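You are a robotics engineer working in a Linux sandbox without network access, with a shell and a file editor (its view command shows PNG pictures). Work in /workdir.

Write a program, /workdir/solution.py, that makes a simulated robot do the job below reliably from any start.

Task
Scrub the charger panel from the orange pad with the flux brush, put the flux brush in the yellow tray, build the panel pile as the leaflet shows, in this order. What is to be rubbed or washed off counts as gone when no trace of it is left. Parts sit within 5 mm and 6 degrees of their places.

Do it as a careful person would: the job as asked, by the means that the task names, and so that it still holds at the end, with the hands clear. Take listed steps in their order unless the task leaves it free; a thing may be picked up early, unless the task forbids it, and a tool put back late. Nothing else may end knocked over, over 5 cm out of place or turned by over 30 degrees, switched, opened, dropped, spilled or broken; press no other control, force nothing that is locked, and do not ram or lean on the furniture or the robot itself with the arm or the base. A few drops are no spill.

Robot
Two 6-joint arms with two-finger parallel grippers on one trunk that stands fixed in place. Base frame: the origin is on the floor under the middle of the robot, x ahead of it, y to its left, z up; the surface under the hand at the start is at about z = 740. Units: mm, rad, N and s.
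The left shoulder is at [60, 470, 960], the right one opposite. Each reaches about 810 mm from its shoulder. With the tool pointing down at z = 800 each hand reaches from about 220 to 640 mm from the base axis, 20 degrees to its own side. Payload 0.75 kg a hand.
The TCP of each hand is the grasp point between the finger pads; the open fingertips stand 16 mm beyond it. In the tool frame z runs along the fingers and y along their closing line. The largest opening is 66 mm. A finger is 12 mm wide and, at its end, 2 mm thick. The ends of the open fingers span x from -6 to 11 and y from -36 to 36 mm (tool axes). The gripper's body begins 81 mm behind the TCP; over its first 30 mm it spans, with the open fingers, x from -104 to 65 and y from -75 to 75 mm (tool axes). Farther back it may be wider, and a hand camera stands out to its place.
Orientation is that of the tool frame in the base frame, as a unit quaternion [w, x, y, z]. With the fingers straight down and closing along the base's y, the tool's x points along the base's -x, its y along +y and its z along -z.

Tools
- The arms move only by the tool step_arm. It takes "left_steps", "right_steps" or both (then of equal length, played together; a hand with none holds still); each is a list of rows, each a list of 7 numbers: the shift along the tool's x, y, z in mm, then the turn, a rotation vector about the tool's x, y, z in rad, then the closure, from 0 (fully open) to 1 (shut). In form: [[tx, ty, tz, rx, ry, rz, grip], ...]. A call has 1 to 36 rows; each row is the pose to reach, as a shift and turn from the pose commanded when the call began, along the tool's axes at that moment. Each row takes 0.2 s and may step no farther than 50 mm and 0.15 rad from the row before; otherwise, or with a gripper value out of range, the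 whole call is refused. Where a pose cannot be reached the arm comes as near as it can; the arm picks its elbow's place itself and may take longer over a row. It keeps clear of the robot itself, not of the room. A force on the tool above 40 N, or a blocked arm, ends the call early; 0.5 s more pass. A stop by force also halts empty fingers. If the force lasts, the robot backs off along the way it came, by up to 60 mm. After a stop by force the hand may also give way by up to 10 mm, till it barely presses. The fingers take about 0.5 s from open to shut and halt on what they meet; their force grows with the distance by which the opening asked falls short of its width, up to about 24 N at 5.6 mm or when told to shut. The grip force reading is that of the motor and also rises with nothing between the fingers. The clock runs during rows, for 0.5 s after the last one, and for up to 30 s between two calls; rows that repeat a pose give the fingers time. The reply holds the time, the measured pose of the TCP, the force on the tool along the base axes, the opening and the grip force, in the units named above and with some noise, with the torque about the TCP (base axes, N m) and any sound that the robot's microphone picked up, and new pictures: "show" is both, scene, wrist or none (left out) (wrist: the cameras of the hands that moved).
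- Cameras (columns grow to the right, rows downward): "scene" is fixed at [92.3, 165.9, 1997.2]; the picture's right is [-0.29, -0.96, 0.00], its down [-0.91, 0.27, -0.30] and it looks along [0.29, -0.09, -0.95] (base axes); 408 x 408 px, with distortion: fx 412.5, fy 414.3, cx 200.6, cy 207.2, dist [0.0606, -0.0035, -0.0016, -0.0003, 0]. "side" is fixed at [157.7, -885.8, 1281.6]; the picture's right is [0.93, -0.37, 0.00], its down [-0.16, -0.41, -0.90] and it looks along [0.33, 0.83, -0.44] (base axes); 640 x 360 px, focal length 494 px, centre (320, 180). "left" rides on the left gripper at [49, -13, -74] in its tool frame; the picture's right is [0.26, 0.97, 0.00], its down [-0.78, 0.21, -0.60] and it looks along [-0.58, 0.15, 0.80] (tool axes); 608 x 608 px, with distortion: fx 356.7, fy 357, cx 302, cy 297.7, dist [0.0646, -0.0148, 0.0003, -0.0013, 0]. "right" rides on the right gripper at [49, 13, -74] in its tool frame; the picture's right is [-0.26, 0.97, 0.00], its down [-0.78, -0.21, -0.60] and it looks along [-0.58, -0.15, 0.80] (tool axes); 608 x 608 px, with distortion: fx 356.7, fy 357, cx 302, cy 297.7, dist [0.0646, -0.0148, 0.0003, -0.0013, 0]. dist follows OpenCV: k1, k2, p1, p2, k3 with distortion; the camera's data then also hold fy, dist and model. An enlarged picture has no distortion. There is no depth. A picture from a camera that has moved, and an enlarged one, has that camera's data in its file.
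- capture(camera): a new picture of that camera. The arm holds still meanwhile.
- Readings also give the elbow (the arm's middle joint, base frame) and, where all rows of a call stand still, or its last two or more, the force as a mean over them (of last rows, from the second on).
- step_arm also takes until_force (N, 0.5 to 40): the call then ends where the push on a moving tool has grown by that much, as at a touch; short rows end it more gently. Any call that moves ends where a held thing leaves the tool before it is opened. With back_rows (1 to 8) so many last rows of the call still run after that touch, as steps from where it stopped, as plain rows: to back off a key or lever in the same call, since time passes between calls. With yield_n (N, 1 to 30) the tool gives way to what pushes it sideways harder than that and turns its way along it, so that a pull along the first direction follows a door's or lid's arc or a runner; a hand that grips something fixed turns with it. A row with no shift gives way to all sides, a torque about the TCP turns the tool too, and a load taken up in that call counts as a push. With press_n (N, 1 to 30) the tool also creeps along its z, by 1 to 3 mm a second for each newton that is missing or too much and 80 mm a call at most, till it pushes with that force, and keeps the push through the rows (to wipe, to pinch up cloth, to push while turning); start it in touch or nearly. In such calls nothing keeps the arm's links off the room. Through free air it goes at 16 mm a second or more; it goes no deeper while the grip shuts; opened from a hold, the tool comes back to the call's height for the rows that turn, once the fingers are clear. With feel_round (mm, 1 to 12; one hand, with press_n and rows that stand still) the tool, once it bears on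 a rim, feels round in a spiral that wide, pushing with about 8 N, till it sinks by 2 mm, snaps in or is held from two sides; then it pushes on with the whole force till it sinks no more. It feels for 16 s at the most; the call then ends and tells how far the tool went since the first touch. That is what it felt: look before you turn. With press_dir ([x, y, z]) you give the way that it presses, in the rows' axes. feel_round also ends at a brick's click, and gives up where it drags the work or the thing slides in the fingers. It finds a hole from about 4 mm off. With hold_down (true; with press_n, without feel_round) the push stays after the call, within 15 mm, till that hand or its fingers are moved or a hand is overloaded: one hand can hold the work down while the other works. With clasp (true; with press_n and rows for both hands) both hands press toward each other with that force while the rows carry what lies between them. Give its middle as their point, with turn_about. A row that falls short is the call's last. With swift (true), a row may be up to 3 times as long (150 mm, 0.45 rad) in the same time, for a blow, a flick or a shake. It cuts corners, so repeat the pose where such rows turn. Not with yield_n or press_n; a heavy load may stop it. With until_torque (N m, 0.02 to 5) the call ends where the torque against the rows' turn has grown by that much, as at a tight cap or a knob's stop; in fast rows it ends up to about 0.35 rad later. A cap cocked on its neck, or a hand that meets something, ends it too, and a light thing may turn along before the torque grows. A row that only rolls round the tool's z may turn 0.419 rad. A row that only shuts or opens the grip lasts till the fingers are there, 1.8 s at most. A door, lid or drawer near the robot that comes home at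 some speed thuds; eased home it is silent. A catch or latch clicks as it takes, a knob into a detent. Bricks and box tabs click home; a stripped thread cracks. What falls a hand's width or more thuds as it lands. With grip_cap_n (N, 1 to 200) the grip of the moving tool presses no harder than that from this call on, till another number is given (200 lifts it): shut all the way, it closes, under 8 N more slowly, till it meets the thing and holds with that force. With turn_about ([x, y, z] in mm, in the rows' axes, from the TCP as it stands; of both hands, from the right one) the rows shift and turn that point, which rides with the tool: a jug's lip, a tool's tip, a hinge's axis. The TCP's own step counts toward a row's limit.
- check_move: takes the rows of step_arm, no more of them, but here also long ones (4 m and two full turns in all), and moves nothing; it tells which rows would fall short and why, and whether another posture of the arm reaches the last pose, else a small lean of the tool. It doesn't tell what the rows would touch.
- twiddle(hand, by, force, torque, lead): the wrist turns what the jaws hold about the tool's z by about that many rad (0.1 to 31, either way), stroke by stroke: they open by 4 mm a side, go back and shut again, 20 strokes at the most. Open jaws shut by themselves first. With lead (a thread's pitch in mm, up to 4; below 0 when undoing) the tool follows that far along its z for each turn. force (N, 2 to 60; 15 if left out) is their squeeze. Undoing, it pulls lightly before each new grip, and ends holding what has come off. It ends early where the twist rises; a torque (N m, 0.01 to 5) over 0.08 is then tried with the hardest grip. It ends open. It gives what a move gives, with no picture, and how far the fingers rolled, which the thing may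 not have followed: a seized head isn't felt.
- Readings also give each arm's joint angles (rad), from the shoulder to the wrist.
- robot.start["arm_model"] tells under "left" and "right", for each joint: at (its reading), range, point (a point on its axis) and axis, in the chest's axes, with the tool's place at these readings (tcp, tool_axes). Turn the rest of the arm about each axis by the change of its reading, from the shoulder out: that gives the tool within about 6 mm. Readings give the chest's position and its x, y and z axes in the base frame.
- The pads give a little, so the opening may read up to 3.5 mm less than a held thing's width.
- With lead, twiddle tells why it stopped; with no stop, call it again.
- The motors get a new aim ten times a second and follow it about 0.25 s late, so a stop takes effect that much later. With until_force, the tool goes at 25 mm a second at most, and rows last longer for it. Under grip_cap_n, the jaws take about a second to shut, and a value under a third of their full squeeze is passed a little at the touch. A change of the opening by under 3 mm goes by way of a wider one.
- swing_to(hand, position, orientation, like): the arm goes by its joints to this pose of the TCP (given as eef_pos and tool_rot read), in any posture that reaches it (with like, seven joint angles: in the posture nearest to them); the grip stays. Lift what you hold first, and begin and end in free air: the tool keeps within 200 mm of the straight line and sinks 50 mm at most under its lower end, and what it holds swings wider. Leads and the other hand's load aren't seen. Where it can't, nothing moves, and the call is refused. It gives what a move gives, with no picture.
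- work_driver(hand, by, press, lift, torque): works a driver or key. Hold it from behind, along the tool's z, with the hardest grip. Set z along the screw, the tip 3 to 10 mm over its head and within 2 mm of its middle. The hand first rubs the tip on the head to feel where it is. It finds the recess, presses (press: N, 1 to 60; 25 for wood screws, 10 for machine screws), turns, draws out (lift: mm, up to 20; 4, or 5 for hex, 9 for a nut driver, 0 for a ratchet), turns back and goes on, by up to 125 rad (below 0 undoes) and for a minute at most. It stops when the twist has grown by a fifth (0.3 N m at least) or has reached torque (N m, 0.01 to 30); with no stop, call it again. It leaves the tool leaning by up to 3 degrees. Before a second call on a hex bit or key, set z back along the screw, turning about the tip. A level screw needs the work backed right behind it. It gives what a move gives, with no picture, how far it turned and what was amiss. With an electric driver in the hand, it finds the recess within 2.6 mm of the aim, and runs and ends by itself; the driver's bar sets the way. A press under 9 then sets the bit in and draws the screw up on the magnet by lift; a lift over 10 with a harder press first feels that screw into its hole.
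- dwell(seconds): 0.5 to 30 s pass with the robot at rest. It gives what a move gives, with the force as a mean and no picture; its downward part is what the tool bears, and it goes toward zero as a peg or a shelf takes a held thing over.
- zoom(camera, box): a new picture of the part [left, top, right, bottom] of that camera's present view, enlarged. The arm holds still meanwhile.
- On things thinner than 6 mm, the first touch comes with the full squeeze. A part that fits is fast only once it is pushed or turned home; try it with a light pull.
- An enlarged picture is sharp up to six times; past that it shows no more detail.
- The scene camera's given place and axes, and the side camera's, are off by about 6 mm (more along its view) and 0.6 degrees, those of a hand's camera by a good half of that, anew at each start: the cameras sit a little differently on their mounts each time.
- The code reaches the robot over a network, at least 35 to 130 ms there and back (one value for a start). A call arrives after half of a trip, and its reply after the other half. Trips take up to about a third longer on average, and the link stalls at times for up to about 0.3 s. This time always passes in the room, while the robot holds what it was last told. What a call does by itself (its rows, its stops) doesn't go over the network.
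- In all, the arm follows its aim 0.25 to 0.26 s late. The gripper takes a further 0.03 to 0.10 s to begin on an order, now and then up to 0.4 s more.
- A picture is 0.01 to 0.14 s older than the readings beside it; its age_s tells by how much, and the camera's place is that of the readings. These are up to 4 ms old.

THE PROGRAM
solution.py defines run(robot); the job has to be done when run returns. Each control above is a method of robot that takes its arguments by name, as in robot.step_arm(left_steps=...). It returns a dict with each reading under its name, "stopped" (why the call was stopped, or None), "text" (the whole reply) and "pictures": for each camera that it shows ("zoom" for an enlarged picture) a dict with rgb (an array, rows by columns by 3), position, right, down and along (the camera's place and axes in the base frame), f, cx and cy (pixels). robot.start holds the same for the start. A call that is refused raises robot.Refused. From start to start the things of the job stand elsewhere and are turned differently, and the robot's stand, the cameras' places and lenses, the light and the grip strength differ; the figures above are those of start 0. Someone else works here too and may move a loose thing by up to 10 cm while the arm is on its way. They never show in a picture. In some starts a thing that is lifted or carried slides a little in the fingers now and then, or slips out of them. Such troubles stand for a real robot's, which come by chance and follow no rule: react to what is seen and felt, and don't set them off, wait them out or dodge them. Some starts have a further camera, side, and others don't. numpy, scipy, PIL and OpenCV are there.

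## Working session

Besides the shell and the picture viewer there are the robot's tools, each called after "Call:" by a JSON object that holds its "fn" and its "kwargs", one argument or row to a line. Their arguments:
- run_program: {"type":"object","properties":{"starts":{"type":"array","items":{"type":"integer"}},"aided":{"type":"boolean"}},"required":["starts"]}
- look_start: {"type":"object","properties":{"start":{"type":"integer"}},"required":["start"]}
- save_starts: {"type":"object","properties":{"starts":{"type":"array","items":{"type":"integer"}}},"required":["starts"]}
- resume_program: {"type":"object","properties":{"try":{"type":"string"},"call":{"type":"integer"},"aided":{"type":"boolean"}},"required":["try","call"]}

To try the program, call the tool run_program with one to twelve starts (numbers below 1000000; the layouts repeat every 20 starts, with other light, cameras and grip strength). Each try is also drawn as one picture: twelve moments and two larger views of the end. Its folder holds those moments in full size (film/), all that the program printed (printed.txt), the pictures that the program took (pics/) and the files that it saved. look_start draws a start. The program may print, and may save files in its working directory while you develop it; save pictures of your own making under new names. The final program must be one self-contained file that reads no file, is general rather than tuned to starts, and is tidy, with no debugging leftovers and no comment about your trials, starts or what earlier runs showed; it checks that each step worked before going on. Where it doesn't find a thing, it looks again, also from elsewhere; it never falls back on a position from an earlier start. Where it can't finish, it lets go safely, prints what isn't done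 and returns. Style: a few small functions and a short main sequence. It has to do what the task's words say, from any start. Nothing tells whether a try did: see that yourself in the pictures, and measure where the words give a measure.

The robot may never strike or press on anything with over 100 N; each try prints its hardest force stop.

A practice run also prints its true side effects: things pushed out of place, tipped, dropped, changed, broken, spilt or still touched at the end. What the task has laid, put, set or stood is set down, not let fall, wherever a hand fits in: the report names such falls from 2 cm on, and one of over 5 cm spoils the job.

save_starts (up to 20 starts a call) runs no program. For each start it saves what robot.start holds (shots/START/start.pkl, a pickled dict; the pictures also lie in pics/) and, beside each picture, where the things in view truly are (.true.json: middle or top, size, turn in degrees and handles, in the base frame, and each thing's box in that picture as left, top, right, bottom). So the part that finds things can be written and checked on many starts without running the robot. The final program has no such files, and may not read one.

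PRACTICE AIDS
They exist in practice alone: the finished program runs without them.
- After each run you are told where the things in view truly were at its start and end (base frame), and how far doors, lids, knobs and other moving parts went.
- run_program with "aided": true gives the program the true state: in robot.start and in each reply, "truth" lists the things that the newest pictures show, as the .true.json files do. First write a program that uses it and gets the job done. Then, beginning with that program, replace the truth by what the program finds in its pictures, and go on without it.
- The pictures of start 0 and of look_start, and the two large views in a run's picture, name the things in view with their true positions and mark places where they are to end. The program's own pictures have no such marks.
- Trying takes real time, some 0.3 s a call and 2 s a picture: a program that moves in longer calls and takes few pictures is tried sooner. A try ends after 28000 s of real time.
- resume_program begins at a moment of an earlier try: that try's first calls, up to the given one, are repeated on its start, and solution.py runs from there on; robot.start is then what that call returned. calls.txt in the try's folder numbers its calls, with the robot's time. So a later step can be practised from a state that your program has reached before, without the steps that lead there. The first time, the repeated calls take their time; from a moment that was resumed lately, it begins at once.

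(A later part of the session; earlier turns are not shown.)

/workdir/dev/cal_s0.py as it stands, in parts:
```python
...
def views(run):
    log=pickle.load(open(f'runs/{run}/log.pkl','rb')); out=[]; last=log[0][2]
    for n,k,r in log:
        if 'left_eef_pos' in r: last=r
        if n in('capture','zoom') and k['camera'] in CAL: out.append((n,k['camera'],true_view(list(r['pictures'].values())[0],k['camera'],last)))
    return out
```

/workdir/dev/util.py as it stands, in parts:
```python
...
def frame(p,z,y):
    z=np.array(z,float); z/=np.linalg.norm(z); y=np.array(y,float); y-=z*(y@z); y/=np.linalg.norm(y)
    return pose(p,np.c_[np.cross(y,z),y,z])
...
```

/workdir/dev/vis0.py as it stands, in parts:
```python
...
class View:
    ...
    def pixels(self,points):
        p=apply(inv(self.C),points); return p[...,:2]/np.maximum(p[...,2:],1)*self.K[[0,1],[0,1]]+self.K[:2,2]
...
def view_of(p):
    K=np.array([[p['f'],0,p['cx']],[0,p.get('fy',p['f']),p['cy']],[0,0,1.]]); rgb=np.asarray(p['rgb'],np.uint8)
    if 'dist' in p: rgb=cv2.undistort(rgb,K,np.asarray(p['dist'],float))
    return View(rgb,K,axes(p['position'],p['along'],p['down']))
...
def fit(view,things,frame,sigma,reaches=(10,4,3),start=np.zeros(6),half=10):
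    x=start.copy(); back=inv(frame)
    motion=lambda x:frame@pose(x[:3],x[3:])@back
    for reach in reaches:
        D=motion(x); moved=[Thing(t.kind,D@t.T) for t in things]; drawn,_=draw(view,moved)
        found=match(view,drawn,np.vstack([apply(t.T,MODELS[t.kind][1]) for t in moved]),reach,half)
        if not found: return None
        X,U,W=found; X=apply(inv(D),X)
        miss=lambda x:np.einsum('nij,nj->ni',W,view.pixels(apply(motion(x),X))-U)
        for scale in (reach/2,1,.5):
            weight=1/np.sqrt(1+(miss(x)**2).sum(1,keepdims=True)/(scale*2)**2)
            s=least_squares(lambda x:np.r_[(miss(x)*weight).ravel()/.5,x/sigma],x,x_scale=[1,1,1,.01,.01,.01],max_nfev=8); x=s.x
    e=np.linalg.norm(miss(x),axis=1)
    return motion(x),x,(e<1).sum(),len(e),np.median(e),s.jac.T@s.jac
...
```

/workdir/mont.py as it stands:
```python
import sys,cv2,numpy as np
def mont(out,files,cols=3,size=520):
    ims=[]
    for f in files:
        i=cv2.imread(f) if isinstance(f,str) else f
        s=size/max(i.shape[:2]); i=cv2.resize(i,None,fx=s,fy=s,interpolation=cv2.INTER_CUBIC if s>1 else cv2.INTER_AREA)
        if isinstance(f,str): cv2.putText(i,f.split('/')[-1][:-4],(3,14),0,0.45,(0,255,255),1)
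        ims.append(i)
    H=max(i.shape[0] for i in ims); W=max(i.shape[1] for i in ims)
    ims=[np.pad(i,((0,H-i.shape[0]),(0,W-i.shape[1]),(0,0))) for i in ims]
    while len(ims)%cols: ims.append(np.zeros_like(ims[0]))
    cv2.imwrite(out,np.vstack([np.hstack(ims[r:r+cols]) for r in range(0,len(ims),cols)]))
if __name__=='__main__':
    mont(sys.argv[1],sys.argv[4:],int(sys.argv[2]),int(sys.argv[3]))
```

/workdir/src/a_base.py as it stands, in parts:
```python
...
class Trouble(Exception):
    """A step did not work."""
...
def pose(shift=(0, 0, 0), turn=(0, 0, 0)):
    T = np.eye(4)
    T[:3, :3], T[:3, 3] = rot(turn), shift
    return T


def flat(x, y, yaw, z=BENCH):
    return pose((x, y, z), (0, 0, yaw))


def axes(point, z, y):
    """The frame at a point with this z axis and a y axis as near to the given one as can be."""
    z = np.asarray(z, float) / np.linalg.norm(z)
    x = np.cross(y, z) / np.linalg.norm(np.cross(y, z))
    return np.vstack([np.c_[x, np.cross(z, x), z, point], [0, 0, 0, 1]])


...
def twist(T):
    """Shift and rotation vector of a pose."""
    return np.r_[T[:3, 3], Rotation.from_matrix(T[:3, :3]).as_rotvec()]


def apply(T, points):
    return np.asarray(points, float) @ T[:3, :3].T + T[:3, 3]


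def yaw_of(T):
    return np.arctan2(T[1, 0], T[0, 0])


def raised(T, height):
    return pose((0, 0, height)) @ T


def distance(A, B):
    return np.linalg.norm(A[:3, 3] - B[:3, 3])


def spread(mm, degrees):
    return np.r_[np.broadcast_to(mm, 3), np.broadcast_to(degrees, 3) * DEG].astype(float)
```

View /workdir/pics/a.png

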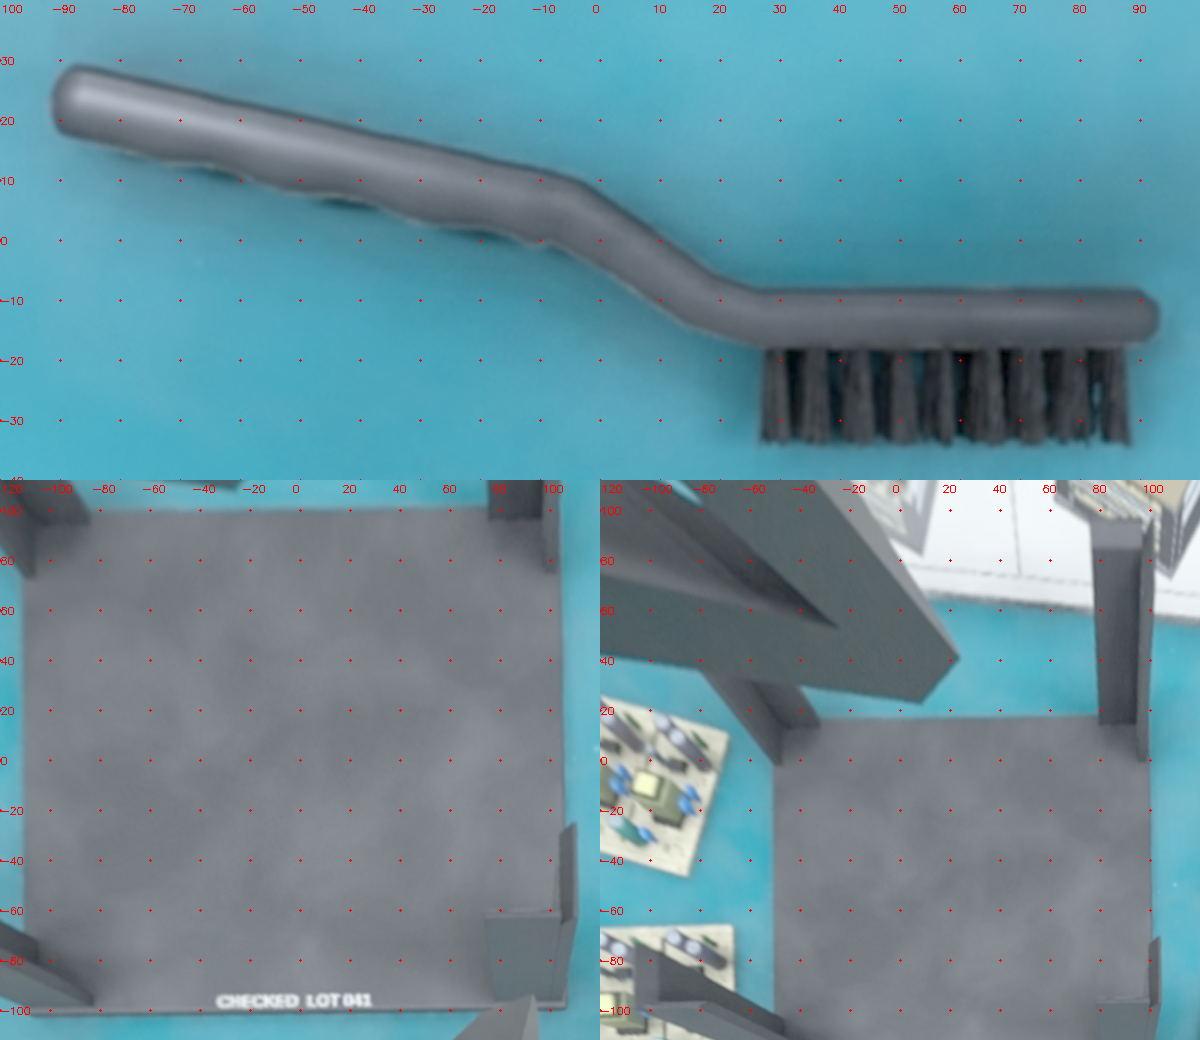

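```bash
cd /workdir && python3 - <<'E'
exec(open('dev/cal_s0.py').read())
ims=[]
def box(im,v,lo,hi,c,k):
    import itertools
    P=np.array(list(itertools.product(*zip(lo,hi))),float)
    for i in range(8):
        for j in range(i):
            if (P[i]!=P[j]).sum()==1:
                L=np.linspace(P[i],P[j],30); L=L[apply(inv(v.C),L)[:,2]>50]
                if len(L): cv2.polylines(im,[((v.pixels(L)+.5)*k).astype(np.int32)],False,c,1)
off={0:(0,0),1:(0,0),6:(0,0),3:(0,-90),4:(-150,-35)}
for s,cam in [(0,'scene'),(0,'side'),(1,'scene'),(6,'scene'),(3,'scene'),(1,'side')]:
    v=view_of(pickle.load(open(f'shots/{s}/start.pkl','rb'))['pictures'][cam]); k=640/v.rgb.shape[1]
    im=cv2.resize((255*(v.rgb[...,::-1]/255.)**.7).astype(np.uint8),None,fx=k,fy=k,interpolation=cv2.INTER_CUBIC); o=np.r_[off[s],0]
    box(im,v,(-260,-600,800),(170,600,835),(0,0,255),k)
    box(im,v,o+(530,600,300),o+(1000,1400,1600),(0,255,255),k)
    box(im,v,o+(800,-330,1050),o+(960,80,1400),(255,0,255),k)
    box(im,v,o+(300,-900,739),o+(960,530,740),(0,255,0),k)
    ims.append(im)
mont('pics/a.png',ims,3,640)
E
```

```text
(no output)
```

View /workdir/pics/a.png

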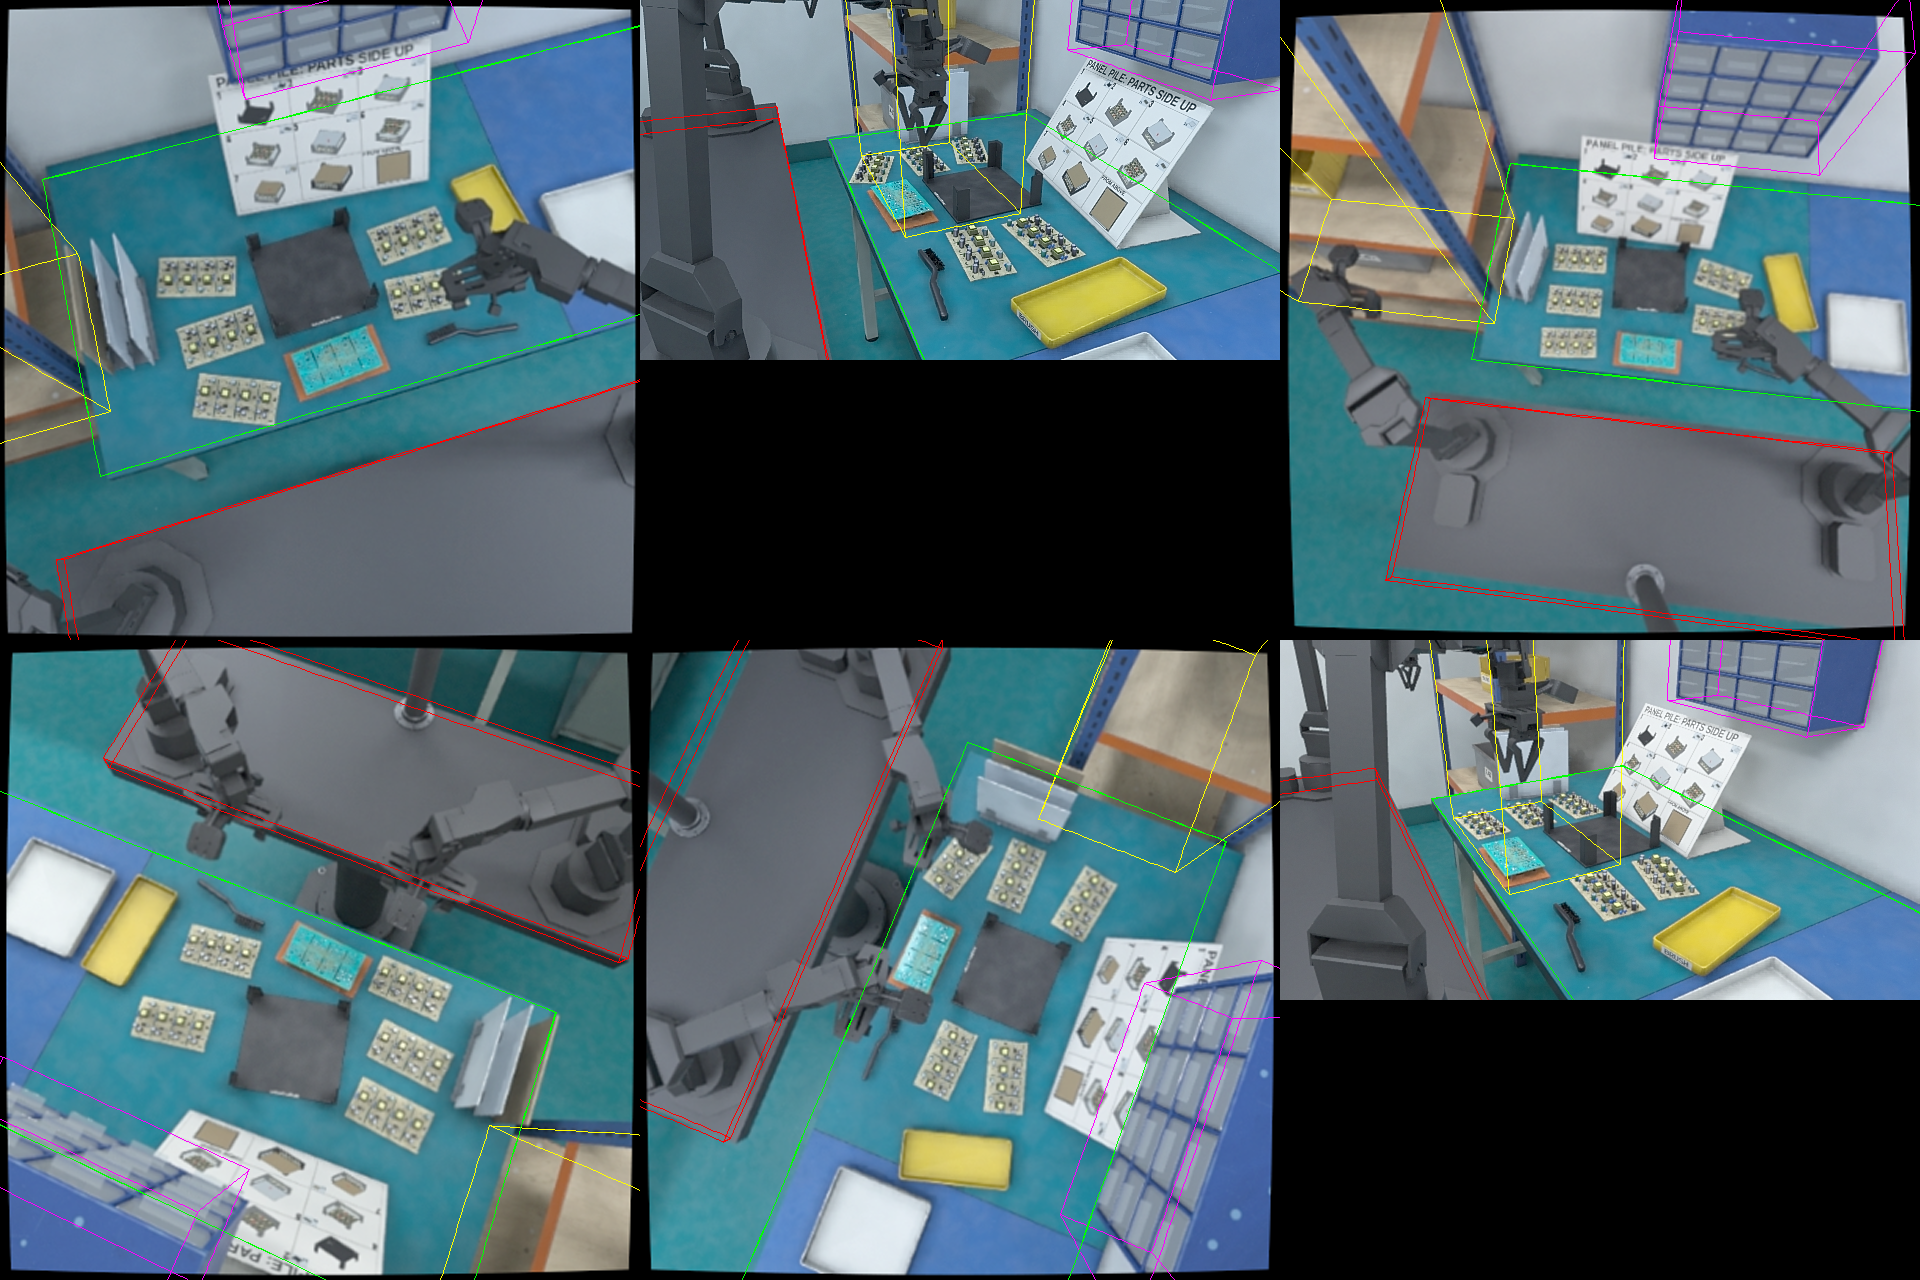

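```bash
cd /workdir && cat > src/b_models.py <<'E'

# ---------------------------------------------------------------- what the things look like

TEAL, BLACK = (25, 100, 120), (34, 36, 42)
BOARD, PANEL, FLOOR, PAD = 1.6, 17.6, 4.0, 5.0
THICK = {'separator': 2.0, 'cover': 4.0}


@dataclass
class Model:
    parts: list        # coloured prisms, to draw it
    marks: list        # points that show well in a picture
    blocks: list       # boxes (low corner, high corner) to keep clear of


@dataclass(eq=False)
class Thing:
    kind: str
    T: np.ndarray

    @property
    def model(self):
        return MODELS[self.kind]

    def shell(self, gap=25):
        """Points all over the outside of the thing, in its own frame."""
        return np.array([point for low, high in self.model.blocks for point in itertools.product(
            *(np.linspace(a, b, 2 + int((b - a) / gap)) for a, b in zip(low, high)))])


def rect(x, y, length, width):
    return np.array([[-1, -1], [1, -1], [1, 1], [-1, 1]]) * [length / 2, width / 2] + [x, y]


def disc(x, y, radius):
    angles = np.arange(12) * np.pi / 6
    return np.c_[np.cos(angles), np.sin(angles)] * radius + [x, y]


def level(outline, z):
    return np.c_[outline, np.full(len(outline), z)]


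def prism(outline, low, high, top, side=None, bottom=None, lean=(0, 0)):
    corners = np.r_[level(outline, low), level(np.add(outline, lean), high)]
    return corners, top, side or top, bottom or side or top


def rim(outline, z, gap):
    """Evenly spaced points round an outline."""
    return [point for a, b in zip(level(outline, z), np.roll(level(outline, z), -1, 0))
            for point in np.linspace(a, b, max(1, round(np.linalg.norm(b - a) / gap)), endpoint=False)]


def panel_model():
    dark, slot = (45, 48, 52), (15, 50, 60)
    parts = [prism(rect(0, 0, 160, 86), 0, BOARD, (170, 170, 138), (110, 110, 85), (50, 185, 180))]
    marks = rim(rect(0, 0, 160, 86), BOARD / 2, 27)
    for x in (-60, -20, 20, 60):
        parts += [prism(rect(x + 3, -8, 14, 20), BOARD, 5, dark),
                  prism(rect(x + 3, -8, 18.4, 16), 3, 15, (75, 88, 55)),
                  prism(rect(x + 3, -8, 16, 14), 15, 15.5, dark),
                  prism(rect(x + 3, -8, 10.8, 10.6), 15.5, 16.4, (200, 215, 130)),
                  prism(rect(x - 14.5, -7, 4.6, 6.5), BOARD, 5, dark),
                  prism(rect(x, 15.5, 9.4, 6.6), BOARD, 5, dark)]
        marks.append((x + 3, -8, 16.4))
        for dx, y, radius, height, sleeve in ((-10, -31.1, 4.9, 14.6, (35, 105, 95)), (2, 27, 4.9, 17.1, (62, 62, 82)),
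                                              (12.9, 21, 4.9, 17.1, (62, 62, 82)), (-10, 16, 2.5, 9.6, (62, 70, 85))):
            parts += [prism(disc(x + dx, y, radius), BOARD, height - 0.1, sleeve),
                      prism(disc(x + dx, y, radius * 0.7), height - 0.1, height, (175, 190, 212))]
            marks.append((x + dx, y, height))
        parts += [prism(rect(x + dx, y, 2.8, 5.8), 4, 10, (35, 85, 170)) for dx, y in ((15.5, 1), (15.5, -7.5), (-1.5, -28.5))]
        cuts = [rect(x - 10.5, 34.5, 8, 2.6)]
        if x < 60:
            cuts += [rect(x + 20, -23, 2, 24), [(x + 19.7, -5), (x + 20.3, -5), (x + 21.5, 37), (x + 18.5, 37)]]
        parts += [prism(cut, z, z + 0.1, slot) for cut in cuts for z in (-0.1, BOARD)]
    return Model(parts, marks, [((-80, -43, 0), (80, 43, PANEL))])


def carrier_model():
    parts = [prism(rect(0, 0, 216, 202), 0, FLOOR, (48, 48, 55), BLACK),
             prism(rect(0, -96, 62, 4.5), FLOOR, FLOOR + 0.1, (150, 150, 155))]
    marks, blocks = rim(rect(0, 0, 216, 202), FLOOR / 2, 18), [((-108, -101, 0), (108, 101, FLOOR))]
    for sx, sy in itertools.product((-1, 1), repeat=2):
        for wing, flare in ((rect(92.5 * sx, 96.5 * sy, 25, 3), (0, 4 * sy)), (rect(103.5 * sx, 85.5 * sy, 3, 25), (4 * sx, 0))):
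            parts += [prism(wing, z, z + 16, BLACK) for z in (4, 20, 36, 52)] + [prism(wing, 68, 76, BLACK, lean=flare)]
            both = np.r_[wing, wing + flare]
            blocks.append(((*both.min(0), 0), (*both.max(0), 76)))
    return Model(parts, marks, blocks)


def brush_model():
    spine = np.array([(-91, 24.5), (-5, 6), (17, -9), (26, -11.7), (92, -11.7)])
    half = np.array([[0, 5.7], [0, 5.7], [0, 5.4], [0, 4.8], [0, 4.8]])
    pieces = [[spine[i] - half[i], spine[i + 1] - half[i + 1], spine[i + 1] + half[i + 1], spine[i] + half[i]] for i in range(4)]
    parts = [prism(piece, -3, 3, (48, 50, 60)) for piece in pieces] + [prism(rect(57, -24, 61, 15.5), -4, 4, (22, 24, 27))]
    marks = rim(np.r_[spine - half, (spine + half)[::-1]], 0, 14) + rim(rect(57, -24, 61, 15.5), 0, 15)
    return Model(parts, marks, [((-91, 8, -7), (-45, 31, 7)), ((-45, -16, -7), (26, 20, 7)), ((26, -31.5, -7), (92, -7, 7))])


def tray_model():
    walls = [rect(s * 50.5, 0, 4, 236) for s in (-1, 1)] + [rect(0, s * 118, 101, 4) for s in (-1, 1)]
    parts = [prism(rect(0, 0, 100, 235), 0, FLOOR, (185, 165, 25))] + [prism(w, 0, 20, (200, 180, 40), (150, 130, 20)) for w in walls]
    return Model(parts, rim(rect(0, 0, 105, 240), 20, 25), [((*w.min(0), 0), (*w.max(0), 20)) for w in walls])


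def holder_model():
    prongs = [rect(x + dx, y, 3, 22) for x in (-40, 0, 40) for dx in (-4, 4) for y in (-66, 66)]
    parts = [prism(rect(0, 0, 104, 180), 0, 5, (80, 90, 108))] + [prism(p, 5, 45, (70, 82, 95)) for p in prongs]
    return Model(parts, rim(rect(0, 0, 104, 180), 5, 30), [((-52, -90, 0), (52, 90, 45))])


def slab_model(length, width, low, high, face, edge, gap=22):
    outline = rect(0, 0, length, width)
    return Model([prism(outline, low, high, face, edge, face)], rim(outline, (low + high) / 2, gap),
                 [((-length / 2, -width / 2, low), (length / 2, width / 2, high))])


MODELS = {'panel': panel_model(), 'carrier': carrier_model(), 'brush': brush_model(), 'tray': tray_model(),
          'holder': holder_model(), 'pad': slab_model(190, 100, 0, PAD, (160, 80, 42), (120, 60, 30)),
          'separator': slab_model(200, 186, -1, 1, (150, 170, 192), (185, 200, 220)),
          'cover': slab_model(200, 186, -2, 2, (110, 98, 75), (150, 135, 110)),
          'leaflet': slab_model(420, 297, -3, 0, (175, 185, 195), (175, 185, 195), 40)}
ON_ITS_SIDE = pose((0, 0, 7))
PARTS_DOWN = pose((0, 0, PANEL), (np.pi, 0, 0))
LEANING = pose((0, 67.5, 132), (63 * DEG, 0, 0))
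RACK = [('holder', np.eye(4))] + [(kind, axes((x + 93 * tilt, 0, 98), (1, 0, -tilt), (0, 0, 1))) for kind, x, tilt in
                                  (('separator', 40, 0.033), ('separator', 0, 0.033), ('cover', -40, 0.0))]

E
cat > src/c_vision.py <<'E'

# ---------------------------------------------------------------- seeing

@dataclass
class View:
    """A picture without distortion, its camera matrix and the camera's pose."""
    rgb: np.ndarray
    K: np.ndarray
    C: np.ndarray
    hidden: np.ndarray = None

    @classmethod
    def of(cls, picture, C, blockers=()):
        """Blockers are balls (x, y, z, radius) that stand in the way."""
        K = np.array([[picture['f'], 0, picture['cx']], [0, picture.get('fy', picture['f']), picture['cy']], [0, 0, 1]], float)
        rgb = np.asarray(picture['rgb'], np.uint8)
        maps = cv2.initUndistortRectifyMap(K, np.array(picture.get('dist', [0] * 5), float), None, K, rgb.shape[1::-1], cv2.CV_32FC2)
        view = cls(cv2.remap(rgb, maps[0], None, cv2.INTER_CUBIC), K, C)
        view.hidden = cv2.remap(np.zeros(rgb.shape[:2], np.uint8), maps[0], None, cv2.INTER_NEAREST, borderValue=1)
        for ball in blockers:
            depth = (ball[:3] - C[:3, 3]) @ C[:3, 2]
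            if depth > ball[3] + 5:
                cv2.circle(view.hidden, view.pixels(ball[:3]).astype(int).tolist(), int(ball[3] * K[0, 0] / depth), 1, -1)
        return view

    def pixels(self, points):
        local = (np.asarray(points) - self.C[:3, 3]) @ self.C[:3, :3]
        return local[..., :2] / np.maximum(local[..., 2:], 1) * self.K[[0, 1], [0, 1]] + self.K[:2, 2]

    def turned(self, C, K, size):
        """What a camera in the same place sees that is turned to C and has the matrix K."""
        H = K @ C[:3, :3].T @ self.C[:3, :3] @ inv(self.K)
        blur = max(0.01, 0.4 * self.K[0, 0] / K[0, 0])
        rgb = cv2.warpPerspective(cv2.GaussianBlur(self.rgb, (0, 0), blur), H, size, borderValue=TEAL)
        return View(rgb, K, C, cv2.warpPerspective(self.hidden, H, size, flags=cv2.INTER_NEAREST, borderValue=1))

    def facing(self, point, reach, step, along=None):
        """A square view round a point, `reach` mm to each side, `step` mm to the pixel."""
        C = axes(self.C[:3, 3], point - self.C[:3, 3] if along is None else along, self.C[:3, 1] if along is None else (0, -1, 0))
        local, size = apply(inv(C), point), int(2 * reach / step)
        f = local[2] / step
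        K = np.array([[f, 0, size / 2 - local[0] / step], [0, f, size / 2 - local[1] / step], [0, 0, 1]])
        return self.turned(C, K, (size, size))


def draw(view, things, fine=3):
    """The things as this camera would see them on the bench, and which of them each pixel shows (from 1)."""
    height, width = view.rgb.shape[:2]
    image, jobs = np.full((height * fine, width * fine, 4), (*TEAL, 0), np.uint8), []
    for number, thing in enumerate(things, 1):
        for corners, *colours in thing.model.parts:
            points = apply(thing.T, corners)
            offsets = points - view.C[:3, 3]
            if (offsets @ view.C[:3, 2]).min() > 5:
                jobs.append((round(points[:, 2].mean(), 1), -np.linalg.norm(offsets.mean(0)), number, points, colours))
    for _, _, number, points, (top, side, bottom) in sorted(jobs, key=lambda job: job[:2]):
        corners = np.round(((view.pixels(points) + 0.5) * fine - 0.5) * 16).astype(np.int32)
        low, high = np.split(corners, 2)
        cv2.fillConvexPoly(image, cv2.convexHull(corners), (*side, number), shift=4)
        if cv2.contourArea(high, True) < 0:
            cv2.fillConvexPoly(image, high, (*top, number), shift=4)
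        if cv2.contourArea(low, True) > 0:
            cv2.fillConvexPoly(image, low, (*bottom, number), shift=4)
    rgb = cv2.resize(image[..., :3], (width, height), interpolation=cv2.INTER_AREA)
    return cv2.GaussianBlur(rgb, (0, 0), 0.7), image[fine // 2::fine, fine // 2::fine, 3]


def moved(things, D):
    return [replace(thing, T=D @ thing.T) for thing in things]


def likeness(view, things, margin=3):
    """How well a drawing of the things fits the picture at each shift; the middle of the map is no shift."""
    drawn, owner = draw(view, things, 2)
    mask = cv2.dilate((owner > 0).astype(np.uint8), np.ones((2 * margin + 1,) * 2))
    x, y, w, h = cv2.boundingRect(mask)
    if min(w, h) < 4:
        return np.zeros(owner.shape, np.float32)
    real = np.where(view.hidden[..., None] > 0, np.uint8(TEAL), view.rgb)
    rows, columns = owner.shape
    real = cv2.copyMakeBorder(real, *[max(rows, columns) // 2 + 1] * 4, cv2.BORDER_CONSTANT, value=TEAL)
    real = real[y + 1:y + h + rows, x + 1:x + w + columns].astype(np.float32)
    weight = mask[y:y + h, x:x + w].astype(np.float32)
    patch = drawn[y:y + h, x:x + w].astype(np.float32)
    patch = (patch - patch[weight > 0].mean(0)) * weight[..., None]
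    sums = [cv2.matchTemplate(np.ascontiguousarray(layer), weight, cv2.TM_CCORR) for layer in (*cv2.split(real), (real ** 2).sum(2))]
    variance = sums[3] - sum(s ** 2 for s in sums[:3]) / weight.sum()
    energy = (patch ** 2).sum()
    return cv2.matchTemplate(real, patch, cv2.TM_CCORR) / np.sqrt(energy * np.maximum(variance, 0.2 * energy))


def search(view, things, centre, reach, turns, step, along=None):
    """Rough matches, best first, as (score, motion): the things turn about the line of sight and shift across it."""
    size = max(np.linalg.norm(apply(t.T, t.shell()) - centre, axis=1).max() for t in things)
    small = view.facing(centre, reach + size, step, along)
    hub, found = pose(centre) @ pose(turn=twist(small.C)[3:]), []
    for turn in turns:
        spin = hub @ pose(turn=(0, 0, turn)) @ inv(hub)
        scores = likeness(small, moved(things, spin))
        for row, column in np.argwhere((scores > 0.25) & (scores == cv2.dilate(scores, np.ones((9, 9))))):
            shift = (np.array([column, row]) - len(scores) // 2) * step
            if np.abs(shift).max() <= reach:
                found.append((float(scores[row, column]), pose(hub[:3, :2] @ shift) @ spin))
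    return sorted(found, key=lambda item: -item[0])


def match_patch(real, patch, reach):
    """Where a patch lies in a piece of picture, and a matrix that drops the direction in which it can't tell."""
    scores = cv2.matchTemplate(real, patch, cv2.TM_CCOEFF_NORMED)
    away = (np.mgrid[-reach:reach + 1, -reach:reach + 1] ** 2).sum(0) / reach ** 2
    row, column = np.unravel_index(np.argmax((scores - 0.03 * away)[1:-1, 1:-1]), (2 * reach - 1,) * 2)
    s = scores[row:row + 3, column:column + 3]
    if s[1, 1] < 0.6:
        return None
    mixed = (s[2, 2] + s[0, 0] - s[0, 2] - s[2, 0]) / 4
    bend = -np.array([[s[1, 2] + s[1, 0] - 2 * s[1, 1], mixed], [mixed, s[2, 1] + s[0, 1] - 2 * s[1, 1]]])
    finer = np.clip(np.linalg.pinv(bend, 0.1) @ [s[1, 2] - s[1, 0], s[2, 1] - s[0, 1]] / 2, -1, 1)
    slopes = np.reshape(np.gradient(patch.astype(float), axis=(1, 0)), (2, -1))
    strength, directions = np.linalg.eigh(slopes @ slopes.T)
    return finer + [column + 1 - reach, row + 1 - reach], (directions * np.sqrt(np.clip(strength / strength[1] * 1.15 - 0.15, 0, 1))).T


def match(view, things, others, reach, half=9):
    """The marks found in the picture, as (thing's index, mark, pixel, weight), and how many were in sight."""
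    drawn, owner = draw(view, things + others)
    pad, found, visible = half + reach, [], 0
    real = cv2.copyMakeBorder(view.rgb, *[pad] * 4, cv2.BORDER_REPLICATE)
    for index, thing in enumerate(things):
        for mark, pixel in zip(thing.model.marks, view.pixels(apply(thing.T, thing.model.marks))):
            x, y = np.round(pixel).astype(int)
            if not (half <= x < drawn.shape[1] - half and half <= y < drawn.shape[0] - half):
                continue
            window = np.s_[y - half:y + half + 1, x - half:x + half + 1]
            if view.hidden[window].any() or drawn[window].std((0, 1)).max() < 5 or index + 1 not in owner[y - 2:y + 3, x - 2:x + 3]:
                continue
            visible += 1
            hit = match_patch(real[y:y + 2 * pad + 1, x:x + 2 * pad + 1], drawn[window], reach)
            if hit:
                found.append((index, mark, pixel + hit[0], hit[1]))
    return [np.array(column) for column in zip(*found)], visible


def misses(view, poses, matches):
    index, marks, pixels, weights = matches
    T = np.array(poses)[index]
    points = np.einsum('nij,nj->ni', T[:, :3, :3], marks) + T[:, :3, 3]
    return np.einsum('nij,nj->ni', weights, view.pixels(points) - pixels)


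@dataclass
class Fit:
    D: np.ndarray            # the motion that takes the things to where they are seen
    matches: list = None
    good: int = 0
    visible: int = 0

    def holds(self, least=10, share=0.6):
        return self.good >= max(least, share * self.visible)


def fit(view, things, frame, sigma, others=(), start=np.eye(4), reaches=(10, 4, 3)):
    """Move the things together till their drawing fits the picture; sigma is their freedom along the frame's axes."""
    def motion(x):
        return frame @ pose(x[:3], x[3:]) @ back

    def errors(x):
        D = motion(x)
        return misses(view, [D @ thing.T for thing in things], matches)

    back = inv(frame)
    x = twist(back @ start @ frame)
    for reach in reaches:
        matches, visible = match(view, moved(things, motion(x)), list(others), reach)
        if not matches:
            return Fit(motion(x), visible=visible)
        for slack in (reach, 2, 1):
            trust = 2 / np.sqrt(1 + (errors(x) ** 2).sum(1, keepdims=True) / slack ** 2)
            x = least_squares(lambda x: np.r_[(errors(x) * trust).ravel(), x / sigma], x, x_scale='jac', max_nfev=6).x
    good = np.linalg.norm(errors(x), axis=1) < 1.5
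    return Fit(motion(x), [column[good] for column in matches], int(good.sum()), visible)

E
cat > src/d_arm.py <<'E'

# ---------------------------------------------------------------- the arms

SIDE = {'left': 1.0, 'right': -1.0}
UPPER_ARM, CRANK, FOREARM, HAND = 305.85, 0.19595, 300.0, 199.7
LOW = np.array([-2.0, -1.5, 0.50, -2.9, 0.22, -2.9])
HIGH = np.array([2.2, 1.17, 2.8, 2.9, 2.08, 2.9])
PARKED = np.array([1.85, -0.8, 2.25, 0.0, 1.6, 0.6])
FRICTION = np.array([2.0, 13.0, 7.0, 3.5, 4.0, 3.0]) / 1000
LEVER = np.array([550.0, 550.0, 400.0, 200.0, 200.0, 100.0])
WIDE = 66.0


def turns(axis, angles):
    """A stack of rotations about the y (1) or z (2) axis."""
    R = np.tile(np.eye(3), (len(angles), 1, 1))
    i, j = (axis + 1) % 3, (axis + 2) % 3
    R[:, i, i] = R[:, j, j] = np.cos(angles)
    R[:, j, i], R[:, i, j] = np.sin(angles), -np.sin(angles)
    return R


def links(hand, q):
    """Shoulder, elbows, wrists and tool poses for a stack of joint vectors."""
    q = np.atleast_2d(q) * [-SIDE[hand], 1, 1, -SIDE[hand], 1, -SIDE[hand]]
    shoulder, waist = np.array([60, 470 * SIDE[hand], 960]), turns(2, q[:, 0])
    elbow = shoulder + UPPER_ARM * (waist @ turns(1, q[:, 1] + CRANK))[:, :, 2]
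    forearm = waist @ turns(1, q[:, 1] + q[:, 2])
    wrist, T = elbow + FOREARM * forearm[:, :, 2], np.tile(np.eye(4), (len(q), 1, 1))
    T[:, :3, :3] = forearm @ turns(2, q[:, 3]) @ turns(1, q[:, 4]) @ turns(2, q[:, 5])
    T[:, :3, 3] = wrist + HAND * T[:, :3, 2]
    return shoulder, elbow, wrist, T


def forward(hand, q):
    return links(hand, q)[3][0]


def inverse(hand, T, slack=0.0):
    """The joints that put the tool at T, or None."""
    way = T[:3, 3] - HAND * T[:3, 2] - [60, 470 * SIDE[hand], 960]
    length, heading, sign = np.linalg.norm(way), np.arctan2(way[1], way[0]), -SIDE[hand]
    bend = np.arccos(np.clip((length ** 2 - UPPER_ARM ** 2 - FOREARM ** 2) / (2 * UPPER_ARM * FOREARM), -1, 1))
    lift = np.arccos(way[2] / length) - np.arctan2(FOREARM * np.sin(bend), UPPER_ARM + FOREARM * np.cos(bend))
    M = (rot((0, 0, heading)) @ rot((0, lift + bend, 0))).T @ T[:3, :3]
    q = np.array([sign * heading, lift - CRANK, bend + CRANK, sign * np.arctan2(M[1, 2], M[0, 2]),
                  np.arccos(np.clip(M[2, 2], -1, 1)), sign * np.arctan2(M[2, 1], -M[2, 0])])
    return q if np.all(q > LOW - slack) and np.all(q < HIGH + slack) else None


def finger_balls(opening):
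    return np.array([(x + sx * wide, sy * (opening / 2 + out), z, radius) for sx in (-1, 1) for sy in (-1, 1)
                     for x, wide, out, z, radius in ((2.5, 3, 1, 13, 3), (2, 5, 2, 7, 3.5), (2, 7, 3.5, 0, 4), (2, 9, 5.5, -9, 5),
                                                     (1, 11, 8, -19, 6), (1, 14, 10, -30, 8), (0, 16, 12, -44, 10), (0, 14, 14, -62, 12))])


def body_balls(hand):
    rail = [(x, y, z, 8) for x in (-14, 14) for y in np.linspace(-69, 69, 9) for z in (-87, -101)]
    lens = [(55, -14.5 * SIDE[hand], -86, 12), (35, -12 * SIDE[hand], -92, 8), (26, 25, -104, 7), (26, -25, -104, 7)]
    return np.array(rail + lens + [(-98, 0, -122, 25), (-72, 0, -130, 24), (-45, 0, -130, 18), (-10, 0, -123, 32), (0, 0, -160, 36)])


def gaps(balls, blocks):
    """For each set of balls, the least gap to any of the blocks (inverse poses, half sizes)."""
    back, half = blocks
    local = np.abs(np.einsum('bij,npj->npbi', back[:, :3, :3], balls[..., :3], optimize=True) + back[:, :3, 3]) - half
    outside = np.linalg.norm(np.maximum(local, 0), axis=-1) + np.minimum(local.max(-1), 0)
    return (outside.min(-1) - balls[..., 3]).min(-1)


def between(A, B, mm=8.0, rad=0.04):
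    """Poses on the straight way from A to B, without A."""
    turn = twist(inv(A) @ B)[3:]
    count = int(max(distance(A, B) / mm, np.linalg.norm(turn) / rad)) + 1
    return [pose((B[:3, 3] - A[:3, 3]) * k) @ A @ pose(turn=turn * k) for k in np.arange(1, count + 1) / count]


def joint_line(a, b, mm=25.0):
    return np.linspace(a, b, 2 + int(np.abs(b - a) @ LEVER / mm))


class Arm:
    def __init__(self, cell, hand):
        self.cell, self.hand = cell, hand
        self.errors = np.zeros(12)           # offsets of the six joints and of the camera on its mount
        self.mount = inv(self.read_pose()) @ camera_pose(cell.robot.start['pictures'][hand])
        self.sent = self.read_joints()
        self.lead = np.array([-FRICTION, FRICTION])
        self.heading = np.zeros(6)
        self.opening, self.held, self.in_hand = WIDE, None, None

    def reading(self, name):
        return self.cell.reply[f'{self.hand}_{name}']

    def read_pose(self):
        return pose(self.reading('eef_pos'), Rotation.from_quat(np.roll(self.reading('tool_rot'), -1)).as_rotvec())

    def read_joints(self):
        return np.delete(np.array(self.reading('joint angles'), float), 2)

    @property
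    def q(self):
        return self.read_joints() + self.errors[:6]

    @property
    def tool(self):
        return forward(self.hand, self.q)

    def camera(self, joints, errors):
        return forward(self.hand, joints + errors[:6]) @ self.mount @ pose(errors[6:9], errors[9:])

    def balls(self, q, opening=None, load=None, skip=0):
        """The arm as balls (x, y, z, radius) for a stack of joint vectors, without the first `skip` rings of the fingers."""
        fingers = finger_balls(self.opening if opening is None else opening).reshape(4, -1, 4)[:, skip:].reshape(-1, 4)
        local = np.vstack([fingers, body_balls(self.hand)] + ([] if load is None else [level(load, 1.0)]))
        shoulder, elbow, wrist, T = links(self.hand, q)
        points = [np.einsum('nij,pj->npi', T[:, :3, :3], local[:, :3]) + T[:, None, :3, 3]]
        points += [(a + (b - a) * k)[:, None] for a, b in ((wrist, elbow), (elbow, shoulder)) for k in np.arange(6) / 6]
        radii = np.r_[local[:, 3], [36] * 6, [45] * 6]
        return np.dstack([np.hstack(points), np.tile(radii, (len(T), 1))])

    def clearance(self, q, blocks, **how):
        """The least gap to the blocks or between the hand and its own arm, for a stack of joint vectors."""
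        balls = self.balls(q, **how)
        hand, own = balls[:, :-14, None], balls[:, None, -10:]
        inner = (np.linalg.norm(hand[..., :3] - own[..., :3], axis=-1) - hand[..., 3] - own[..., 3]).min((1, 2))
        return np.minimum(gaps(balls, blocks), inner + 15)

    def load(self):
        return None if self.held is None else apply(self.in_hand, self.held.shell())

    def sag(self, q):
        reach = UPPER_ARM * np.sin(q[1] + CRANK) + FOREARM * np.sin(q[1] + q[2])
        return np.array([0, 3.2e-5 * reach, 0.0075, 0, 0, 0])

    def send(self, commands, openings):
        """Play joint commands as rows."""
        poses = links(self.hand, commands)[3]
        while len(poses):
            back, rows = inv(forward(self.hand, self.sent)), []
            while len(rows) < min(36, len(poses)) and (not rows or np.linalg.norm(rows[-1][3:6]) < 2.2):
                rows.append([*map(float, twist(back @ poses[len(rows)])), float(1 - openings[len(rows)] / WIDE)])
            stopped = self.cell.call('step_arm', **{f'{self.hand}_steps': rows})['stopped']
            count = len(rows)
            self.sent, self.opening = commands[count - 1], openings[count - 1]
            if stopped:
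                self.take_over()
                raise Trouble(f'the {self.hand} arm stopped: {stopped}')
            poses, commands, openings = poses[count:], commands[count:], openings[count:]

    def take_over(self):
        """After an early stop, command the place where the arm stands."""
        self.sent, self.heading = self.read_joints() + self.sag(self.q) * -1, np.zeros(6)
        T = forward(self.hand, self.sent)
        self.cell.call('swing_to', hand=self.hand, position=T[:3, 3].tolist(), like=np.insert(self.sent, 2, 0).tolist(),
                       orientation=np.roll(Rotation.from_matrix(T[:3, :3]).as_quat(), 1).tolist())

    def follow(self, path, openings=None, pace=1.0, dead=0.25):
        """Go through joint vectors; each joint's command leads by its sag and its friction."""
        openings = np.broadcast_to(self.opening if openings is None else openings, len(path))
        commands, grips, last, turned = [self.sent], [self.opening], self.q, self.q
        for q, opening in zip(path, openings):
            going = np.abs(q - turned) * LEVER > dead
            self.heading = np.where(going, np.sign(q - turned), self.heading)
            turned = np.where(going, q, turned)
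            lead = self.lead.mean(0) + self.heading * (self.lead[1] - self.lead[0]) / 2
            commands.append(q - self.errors[:6] - self.sag(q) + lead)
            grips.append(opening)
        commands, poses = np.array(commands), links(self.hand, commands)[3]
        rows = [max(distance(a, b) / 42, np.linalg.norm(twist(inv(a) @ b)[3:]) / 0.115, np.abs(p - q).max() / 0.2) / pace + 1e-6
                for a, b, p, q in zip(poses, poses[1:], commands, commands[1:])]
        clock = np.r_[0, np.cumsum(rows)]
        ticks = np.linspace(0, clock[-1], int(clock[-1]) + 2)[1:]
        ticks = np.r_[ticks, ticks[-1]]
        self.send(np.array([np.interp(ticks, clock, column) for column in commands.T]).T, np.interp(ticks, clock, grips))

    def learn(self):
        """Note how far the command leads each joint that has just come to rest in free air."""
        seen = self.sent - self.read_joints() + self.sag(self.q)
        for joint, heading in enumerate(self.heading):
            if heading:
                side = int(heading > 0)
                self.lead[side, joint] = np.clip(seen[joint], -FRICTION[joint] * 2 - 0.015, FRICTION[joint] * 2 + 0.015)
                if self.lead[1, joint] < self.lead[0, joint]:
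                    self.lead[1 - side, joint] = self.lead[side, joint]

    def settle(self, q, within=1.0, tries=5):
        for _ in range(tries):
            self.learn()
            off = twist(inv(self.tool) @ forward(self.hand, q))
            if np.linalg.norm(off[:3]) < within and np.linalg.norm(off[3:]) < within * 0.006:
                break
            still = np.abs(q - self.q) * LEVER < 0.4 * within
            self.heading[still] = 0
            self.follow([np.where(still, self.q, q)], dead=0.01)

    def joints(self, poses):
        path = [inverse(self.hand, T, 0.1) for T in poses]
        if any(q is None for q in path) or np.abs(np.diff([self.q] + path, axis=0)).max() > 1:
            raise Trouble(f'the {self.hand} arm cannot reach')
        return path

    def glide(self, *poses, pace=0.5, within=None):
        """Move the tool on straight lines; with `within`, correct it till it is that many mm from the last pose."""
        path = self.joints([T for A, B in zip((self.tool,) + poses, poses) for T in between(A, B)])
        self.follow(path, pace=pace)
        if within:
            self.settle(path[-1], within)

    def grip(self, opening):
        self.send(np.array([self.sent] * 2), [opening] * 2)
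        return self.reading('grip_width')

    def route(self, goal, margin=22):
        """Joint vectors on a free way to the goal, by way of as few random postures as it takes."""
        blocks, load, start = self.cell.blocks(self, [self.held]), self.load(), self.q
        ends = np.minimum(self.clearance([start, goal], blocks, load=load) - 2, margin)

        def free(a, b):
            path = joint_line(a, b)
            need = np.minimum(margin, np.minimum(*[gap + np.abs(path - end) @ LEVER / 25 for gap, end in zip(ends, (start, goal))]))
            return all(np.all(self.clearance(path[k::4], blocks, load=load) > need[k::4]) for k in range(min(4, len(path))))

        trees, rng = ([[start]], [[goal]]), np.random.default_rng(0)
        ways = [[start, goal]] if free(start, goal) else []
        for attempt in range(600):
            if ways and (len(ways[0]) == 2 or attempt > 25):
                break
            via = start + (goal - start) * rng.choice([0, 1, rng.random()]) + [0, -0.2, 0, 0, 0, 0]
            via = np.clip(via + rng.normal(size=6) * [0.4, 0.4, 0.4, 0.6, 0.5, 0.8] * min(1.5, 0.3 + attempt / 60), LOW, HIGH)
            if self.clearance(via, blocks, load=load)[0] < margin:
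                continue
            nearest = [[tree[0]] + sorted(tree[1:], key=lambda way: np.abs(way[-1] - via) @ LEVER)[:2] for tree in trees]
            grown = [next((way + [via] for way in near if free(way[-1], via)), None) for near in nearest]
            if all(grown):
                ways.append(grown[0] + grown[1][-2::-1])
            for tree, way in zip(trees, grown):
                tree += [way] if way else []
        if not ways:
            raise Trouble(f'no free way for the {self.hand} arm')
        way = min(ways, key=lambda way: (np.abs(np.diff(way, axis=0)) @ LEVER).sum())
        return np.vstack([joint_line(a, b, 15)[1:] for a, b in zip(way, way[1:])])

    def travel(self, goal, within=None):
        """Go to a pose or a joint vector round whatever is in the way."""
        goal = goal if goal.ndim == 1 else inverse(self.hand, goal, 0.1)
        if goal is None:
            raise Trouble(f'the {self.hand} arm cannot reach')
        self.follow(self.route(goal))
        if within:
            self.settle(goal, within)

    def park(self):
        if np.abs(self.q - PARKED).max() > 0.15:
            self.travel(PARKED)


def camera_pose(picture):
    return axes(picture['position'], picture['along'], picture['down'])

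E
cat > src/e_cell.py <<'E'

# ---------------------------------------------------------------- the workplace

ON_BENCH = spread((30, 30, 0.01), (0.01, 0.01, 15))
ALL_ROUND = np.arange(0, 360, 10) * DEG
LAYOUT = [('carrier', [('carrier', np.eye(4))], 1), ('tray', [('tray', np.eye(4))], 1),
          ('pad', [('pad', np.eye(4)), ('panel', raised(PARTS_DOWN, PAD))], 1),
          ('panel', [('panel', np.eye(4))], 5), ('brush', [('brush', ON_ITS_SIDE)], 1)]


def place(group, T):
    return [Thing(kind, T @ local) for kind, local in group]


def upright(thing):
    """A frame at the thing whose z axis points up."""
    return pose(thing.T[:3, 3])


class Cell:
    """The robot and what is known of the things round it."""

    def __init__(self, robot):
        self.robot, self.reply = robot, robot.start
        self.scene = robot.start['pictures']['scene']
        self.scene_error = np.zeros(6)
        self.things, self.fixed = [], [((-260, -620, 760), (170, 620, 835)), ((0, -2000, 0), (2000, 2000, BENCH)),
                                       ((-230, -40, 0), (-130, 40, 2000))]
        self.arms = [Arm(self, 'left'), Arm(self, 'right')]

    def call(self, name, **arguments):
        try:
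            reply = getattr(self.robot, name)(**arguments)
        except self.robot.Refused as refusal:
            raise Trouble(f'{name} was refused: {refusal}')
        if 'left_eef_pos' in reply:
            self.reply = reply
        for arm in self.arms:
            if arm.held:
                arm.held.T = arm.tool @ arm.in_hand
        return reply

    def all(self, *kinds):
        return [thing for thing in self.things if thing.kind in kinds]

    def one(self, kind):
        return self.all(kind)[0]

    def but(self, things):
        return [thing for thing in self.things if thing not in things]

    def blocks(self, arm=None, without=()):
        """Everything that this arm must keep clear of, as inverse poses and half sizes of boxes."""
        boxes = [(np.eye(4), *box) for box in self.fixed]
        boxes += [(thing.T, *box) for thing in self.but(without) for box in thing.model.blocks]
        for other in self.arms:
            if arm and other is not arm:
                balls = other.balls(other.q)[0]
                boxes += [(np.eye(4), (part[:, :3] - part[:, 3:]).min(0), (part[:, :3] + part[:, 3:]).max(0))
                          for part in (balls[:-12], balls[-12:-9], balls[-9:-6], balls[-6:])]
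        return (np.array([inv(T @ pose(np.add(low, high) / 2)) for T, low, high in boxes]),
                np.array([np.subtract(high, low) / 2 for _, low, high in boxes]))

    def scene_camera(self, error):
        return camera_pose(self.scene) @ pose(error[:3], error[3:])

    def scene_view(self, points):
        """An enlarged picture of these points from the scene camera."""
        C = self.scene_camera(self.scene_error)
        pixels, size = View.of(self.scene, C).pixels(points), len(self.scene['rgb'])
        half = np.clip(np.ptp(pixels, axis=0).max() / 2 + 8, size / 12, size / 2)
        middle = np.clip((pixels.min(0) + pixels.max(0)) / 2, half, size - half)
        box = [int(round(v)) for v in (*(middle - half), *(middle + half))]
        blockers = np.vstack([arm.balls(arm.q)[0] + [0, 0, 0, 4] for arm in self.arms])
        return View.of(self.call('zoom', camera='scene', box=box)['pictures']['zoom'], C, blockers)

    def close_up(self, things, margin=15):
        points = np.vstack([apply(thing.T, thing.shell()) for thing in things])
        return self.scene_view(np.vstack([points + [dx, dy, 0] for dx in (-margin, margin) for dy in (-margin, margin)]))

    def overview(self):
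        return self.scene_view([(x, y, BENCH) for x in (200, 760) for y in (-560, 620)])

    def hand_view(self, arm):
        picture = self.call('capture', camera=arm.hand)['pictures'][arm.hand]
        fingers = finger_balls(arm.reading('grip_width'))
        fingers = np.c_[apply(arm.tool, fingers[:, :3]), fingers[:, 3] + 1.5]
        return View.of(picture, arm.camera(arm.read_joints(), arm.errors), fingers)


def candidates(view, group, centre, reach, yaws=ALL_ROUND):
    """Where on the bench the group may stand, best first, as (score, pose)."""
    T = flat(*centre, 0)
    return [(score, D @ T) for score, D in search(view, place(group, T), T[:3, 3], reach, -np.asarray(yaws), 4.0, -UP)]


def facing_right(view, things, choices):
    """Of the turns that look much alike, the one that fits best."""
    def agreement(things):
        drawn, owner = draw(view, things)
        mask = cv2.dilate((owner > 0).astype(np.uint8), np.ones((5, 5))) > view.hidden
        a, b = [(image - cv2.GaussianBlur(image, (0, 0), 6))[mask] for image in (np.float32(drawn), np.float32(view.rgb))]
        return (a * b).sum() / np.sqrt((a * a).sum() * (b * b).sum() + 1)

    hub, tried = upright(things[0]), []
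    for turn in choices:
        spun = moved(things, hub @ pose(turn=(0, 0, turn)) @ inv(hub))
        found = fit(view, spun, hub, ON_BENCH, reaches=(6, 3))
        tried.append((agreement(moved(spun, found.D)), moved(spun, found.D)))
    return max(tried, key=lambda item: item[0])[1]


def confirm(cell, things):
    """Look closely at things that were found roughly; returns the picture if they are there, and corrects their poses."""
    view = cell.close_up(things)
    found = fit(view, things, upright(things[0]), ON_BENCH, reaches=(16, 8, 4))
    for thing in things:
        thing.T = found.D @ thing.T
    for thing in things:
        count = {'carrier': 4, 'panel': 2}.get(thing.kind)
        if count:
            thing.T = facing_right(view, [thing], np.arange(count) * 2 * np.pi / count)[0].T
    found = fit(view, things, upright(things[0]), ON_BENCH, reaches=(4, 3))
    return view if found.holds(share=0.4 if len(things) > 1 or things[0].kind == 'leaflet' else 0.6) else None


def discover(cell, overview, group, centre, reach, count=1, yaws=ALL_ROUND):
    """Find that many groups of things which are not known yet; returns each with its close picture."""
    found, tried = [], []
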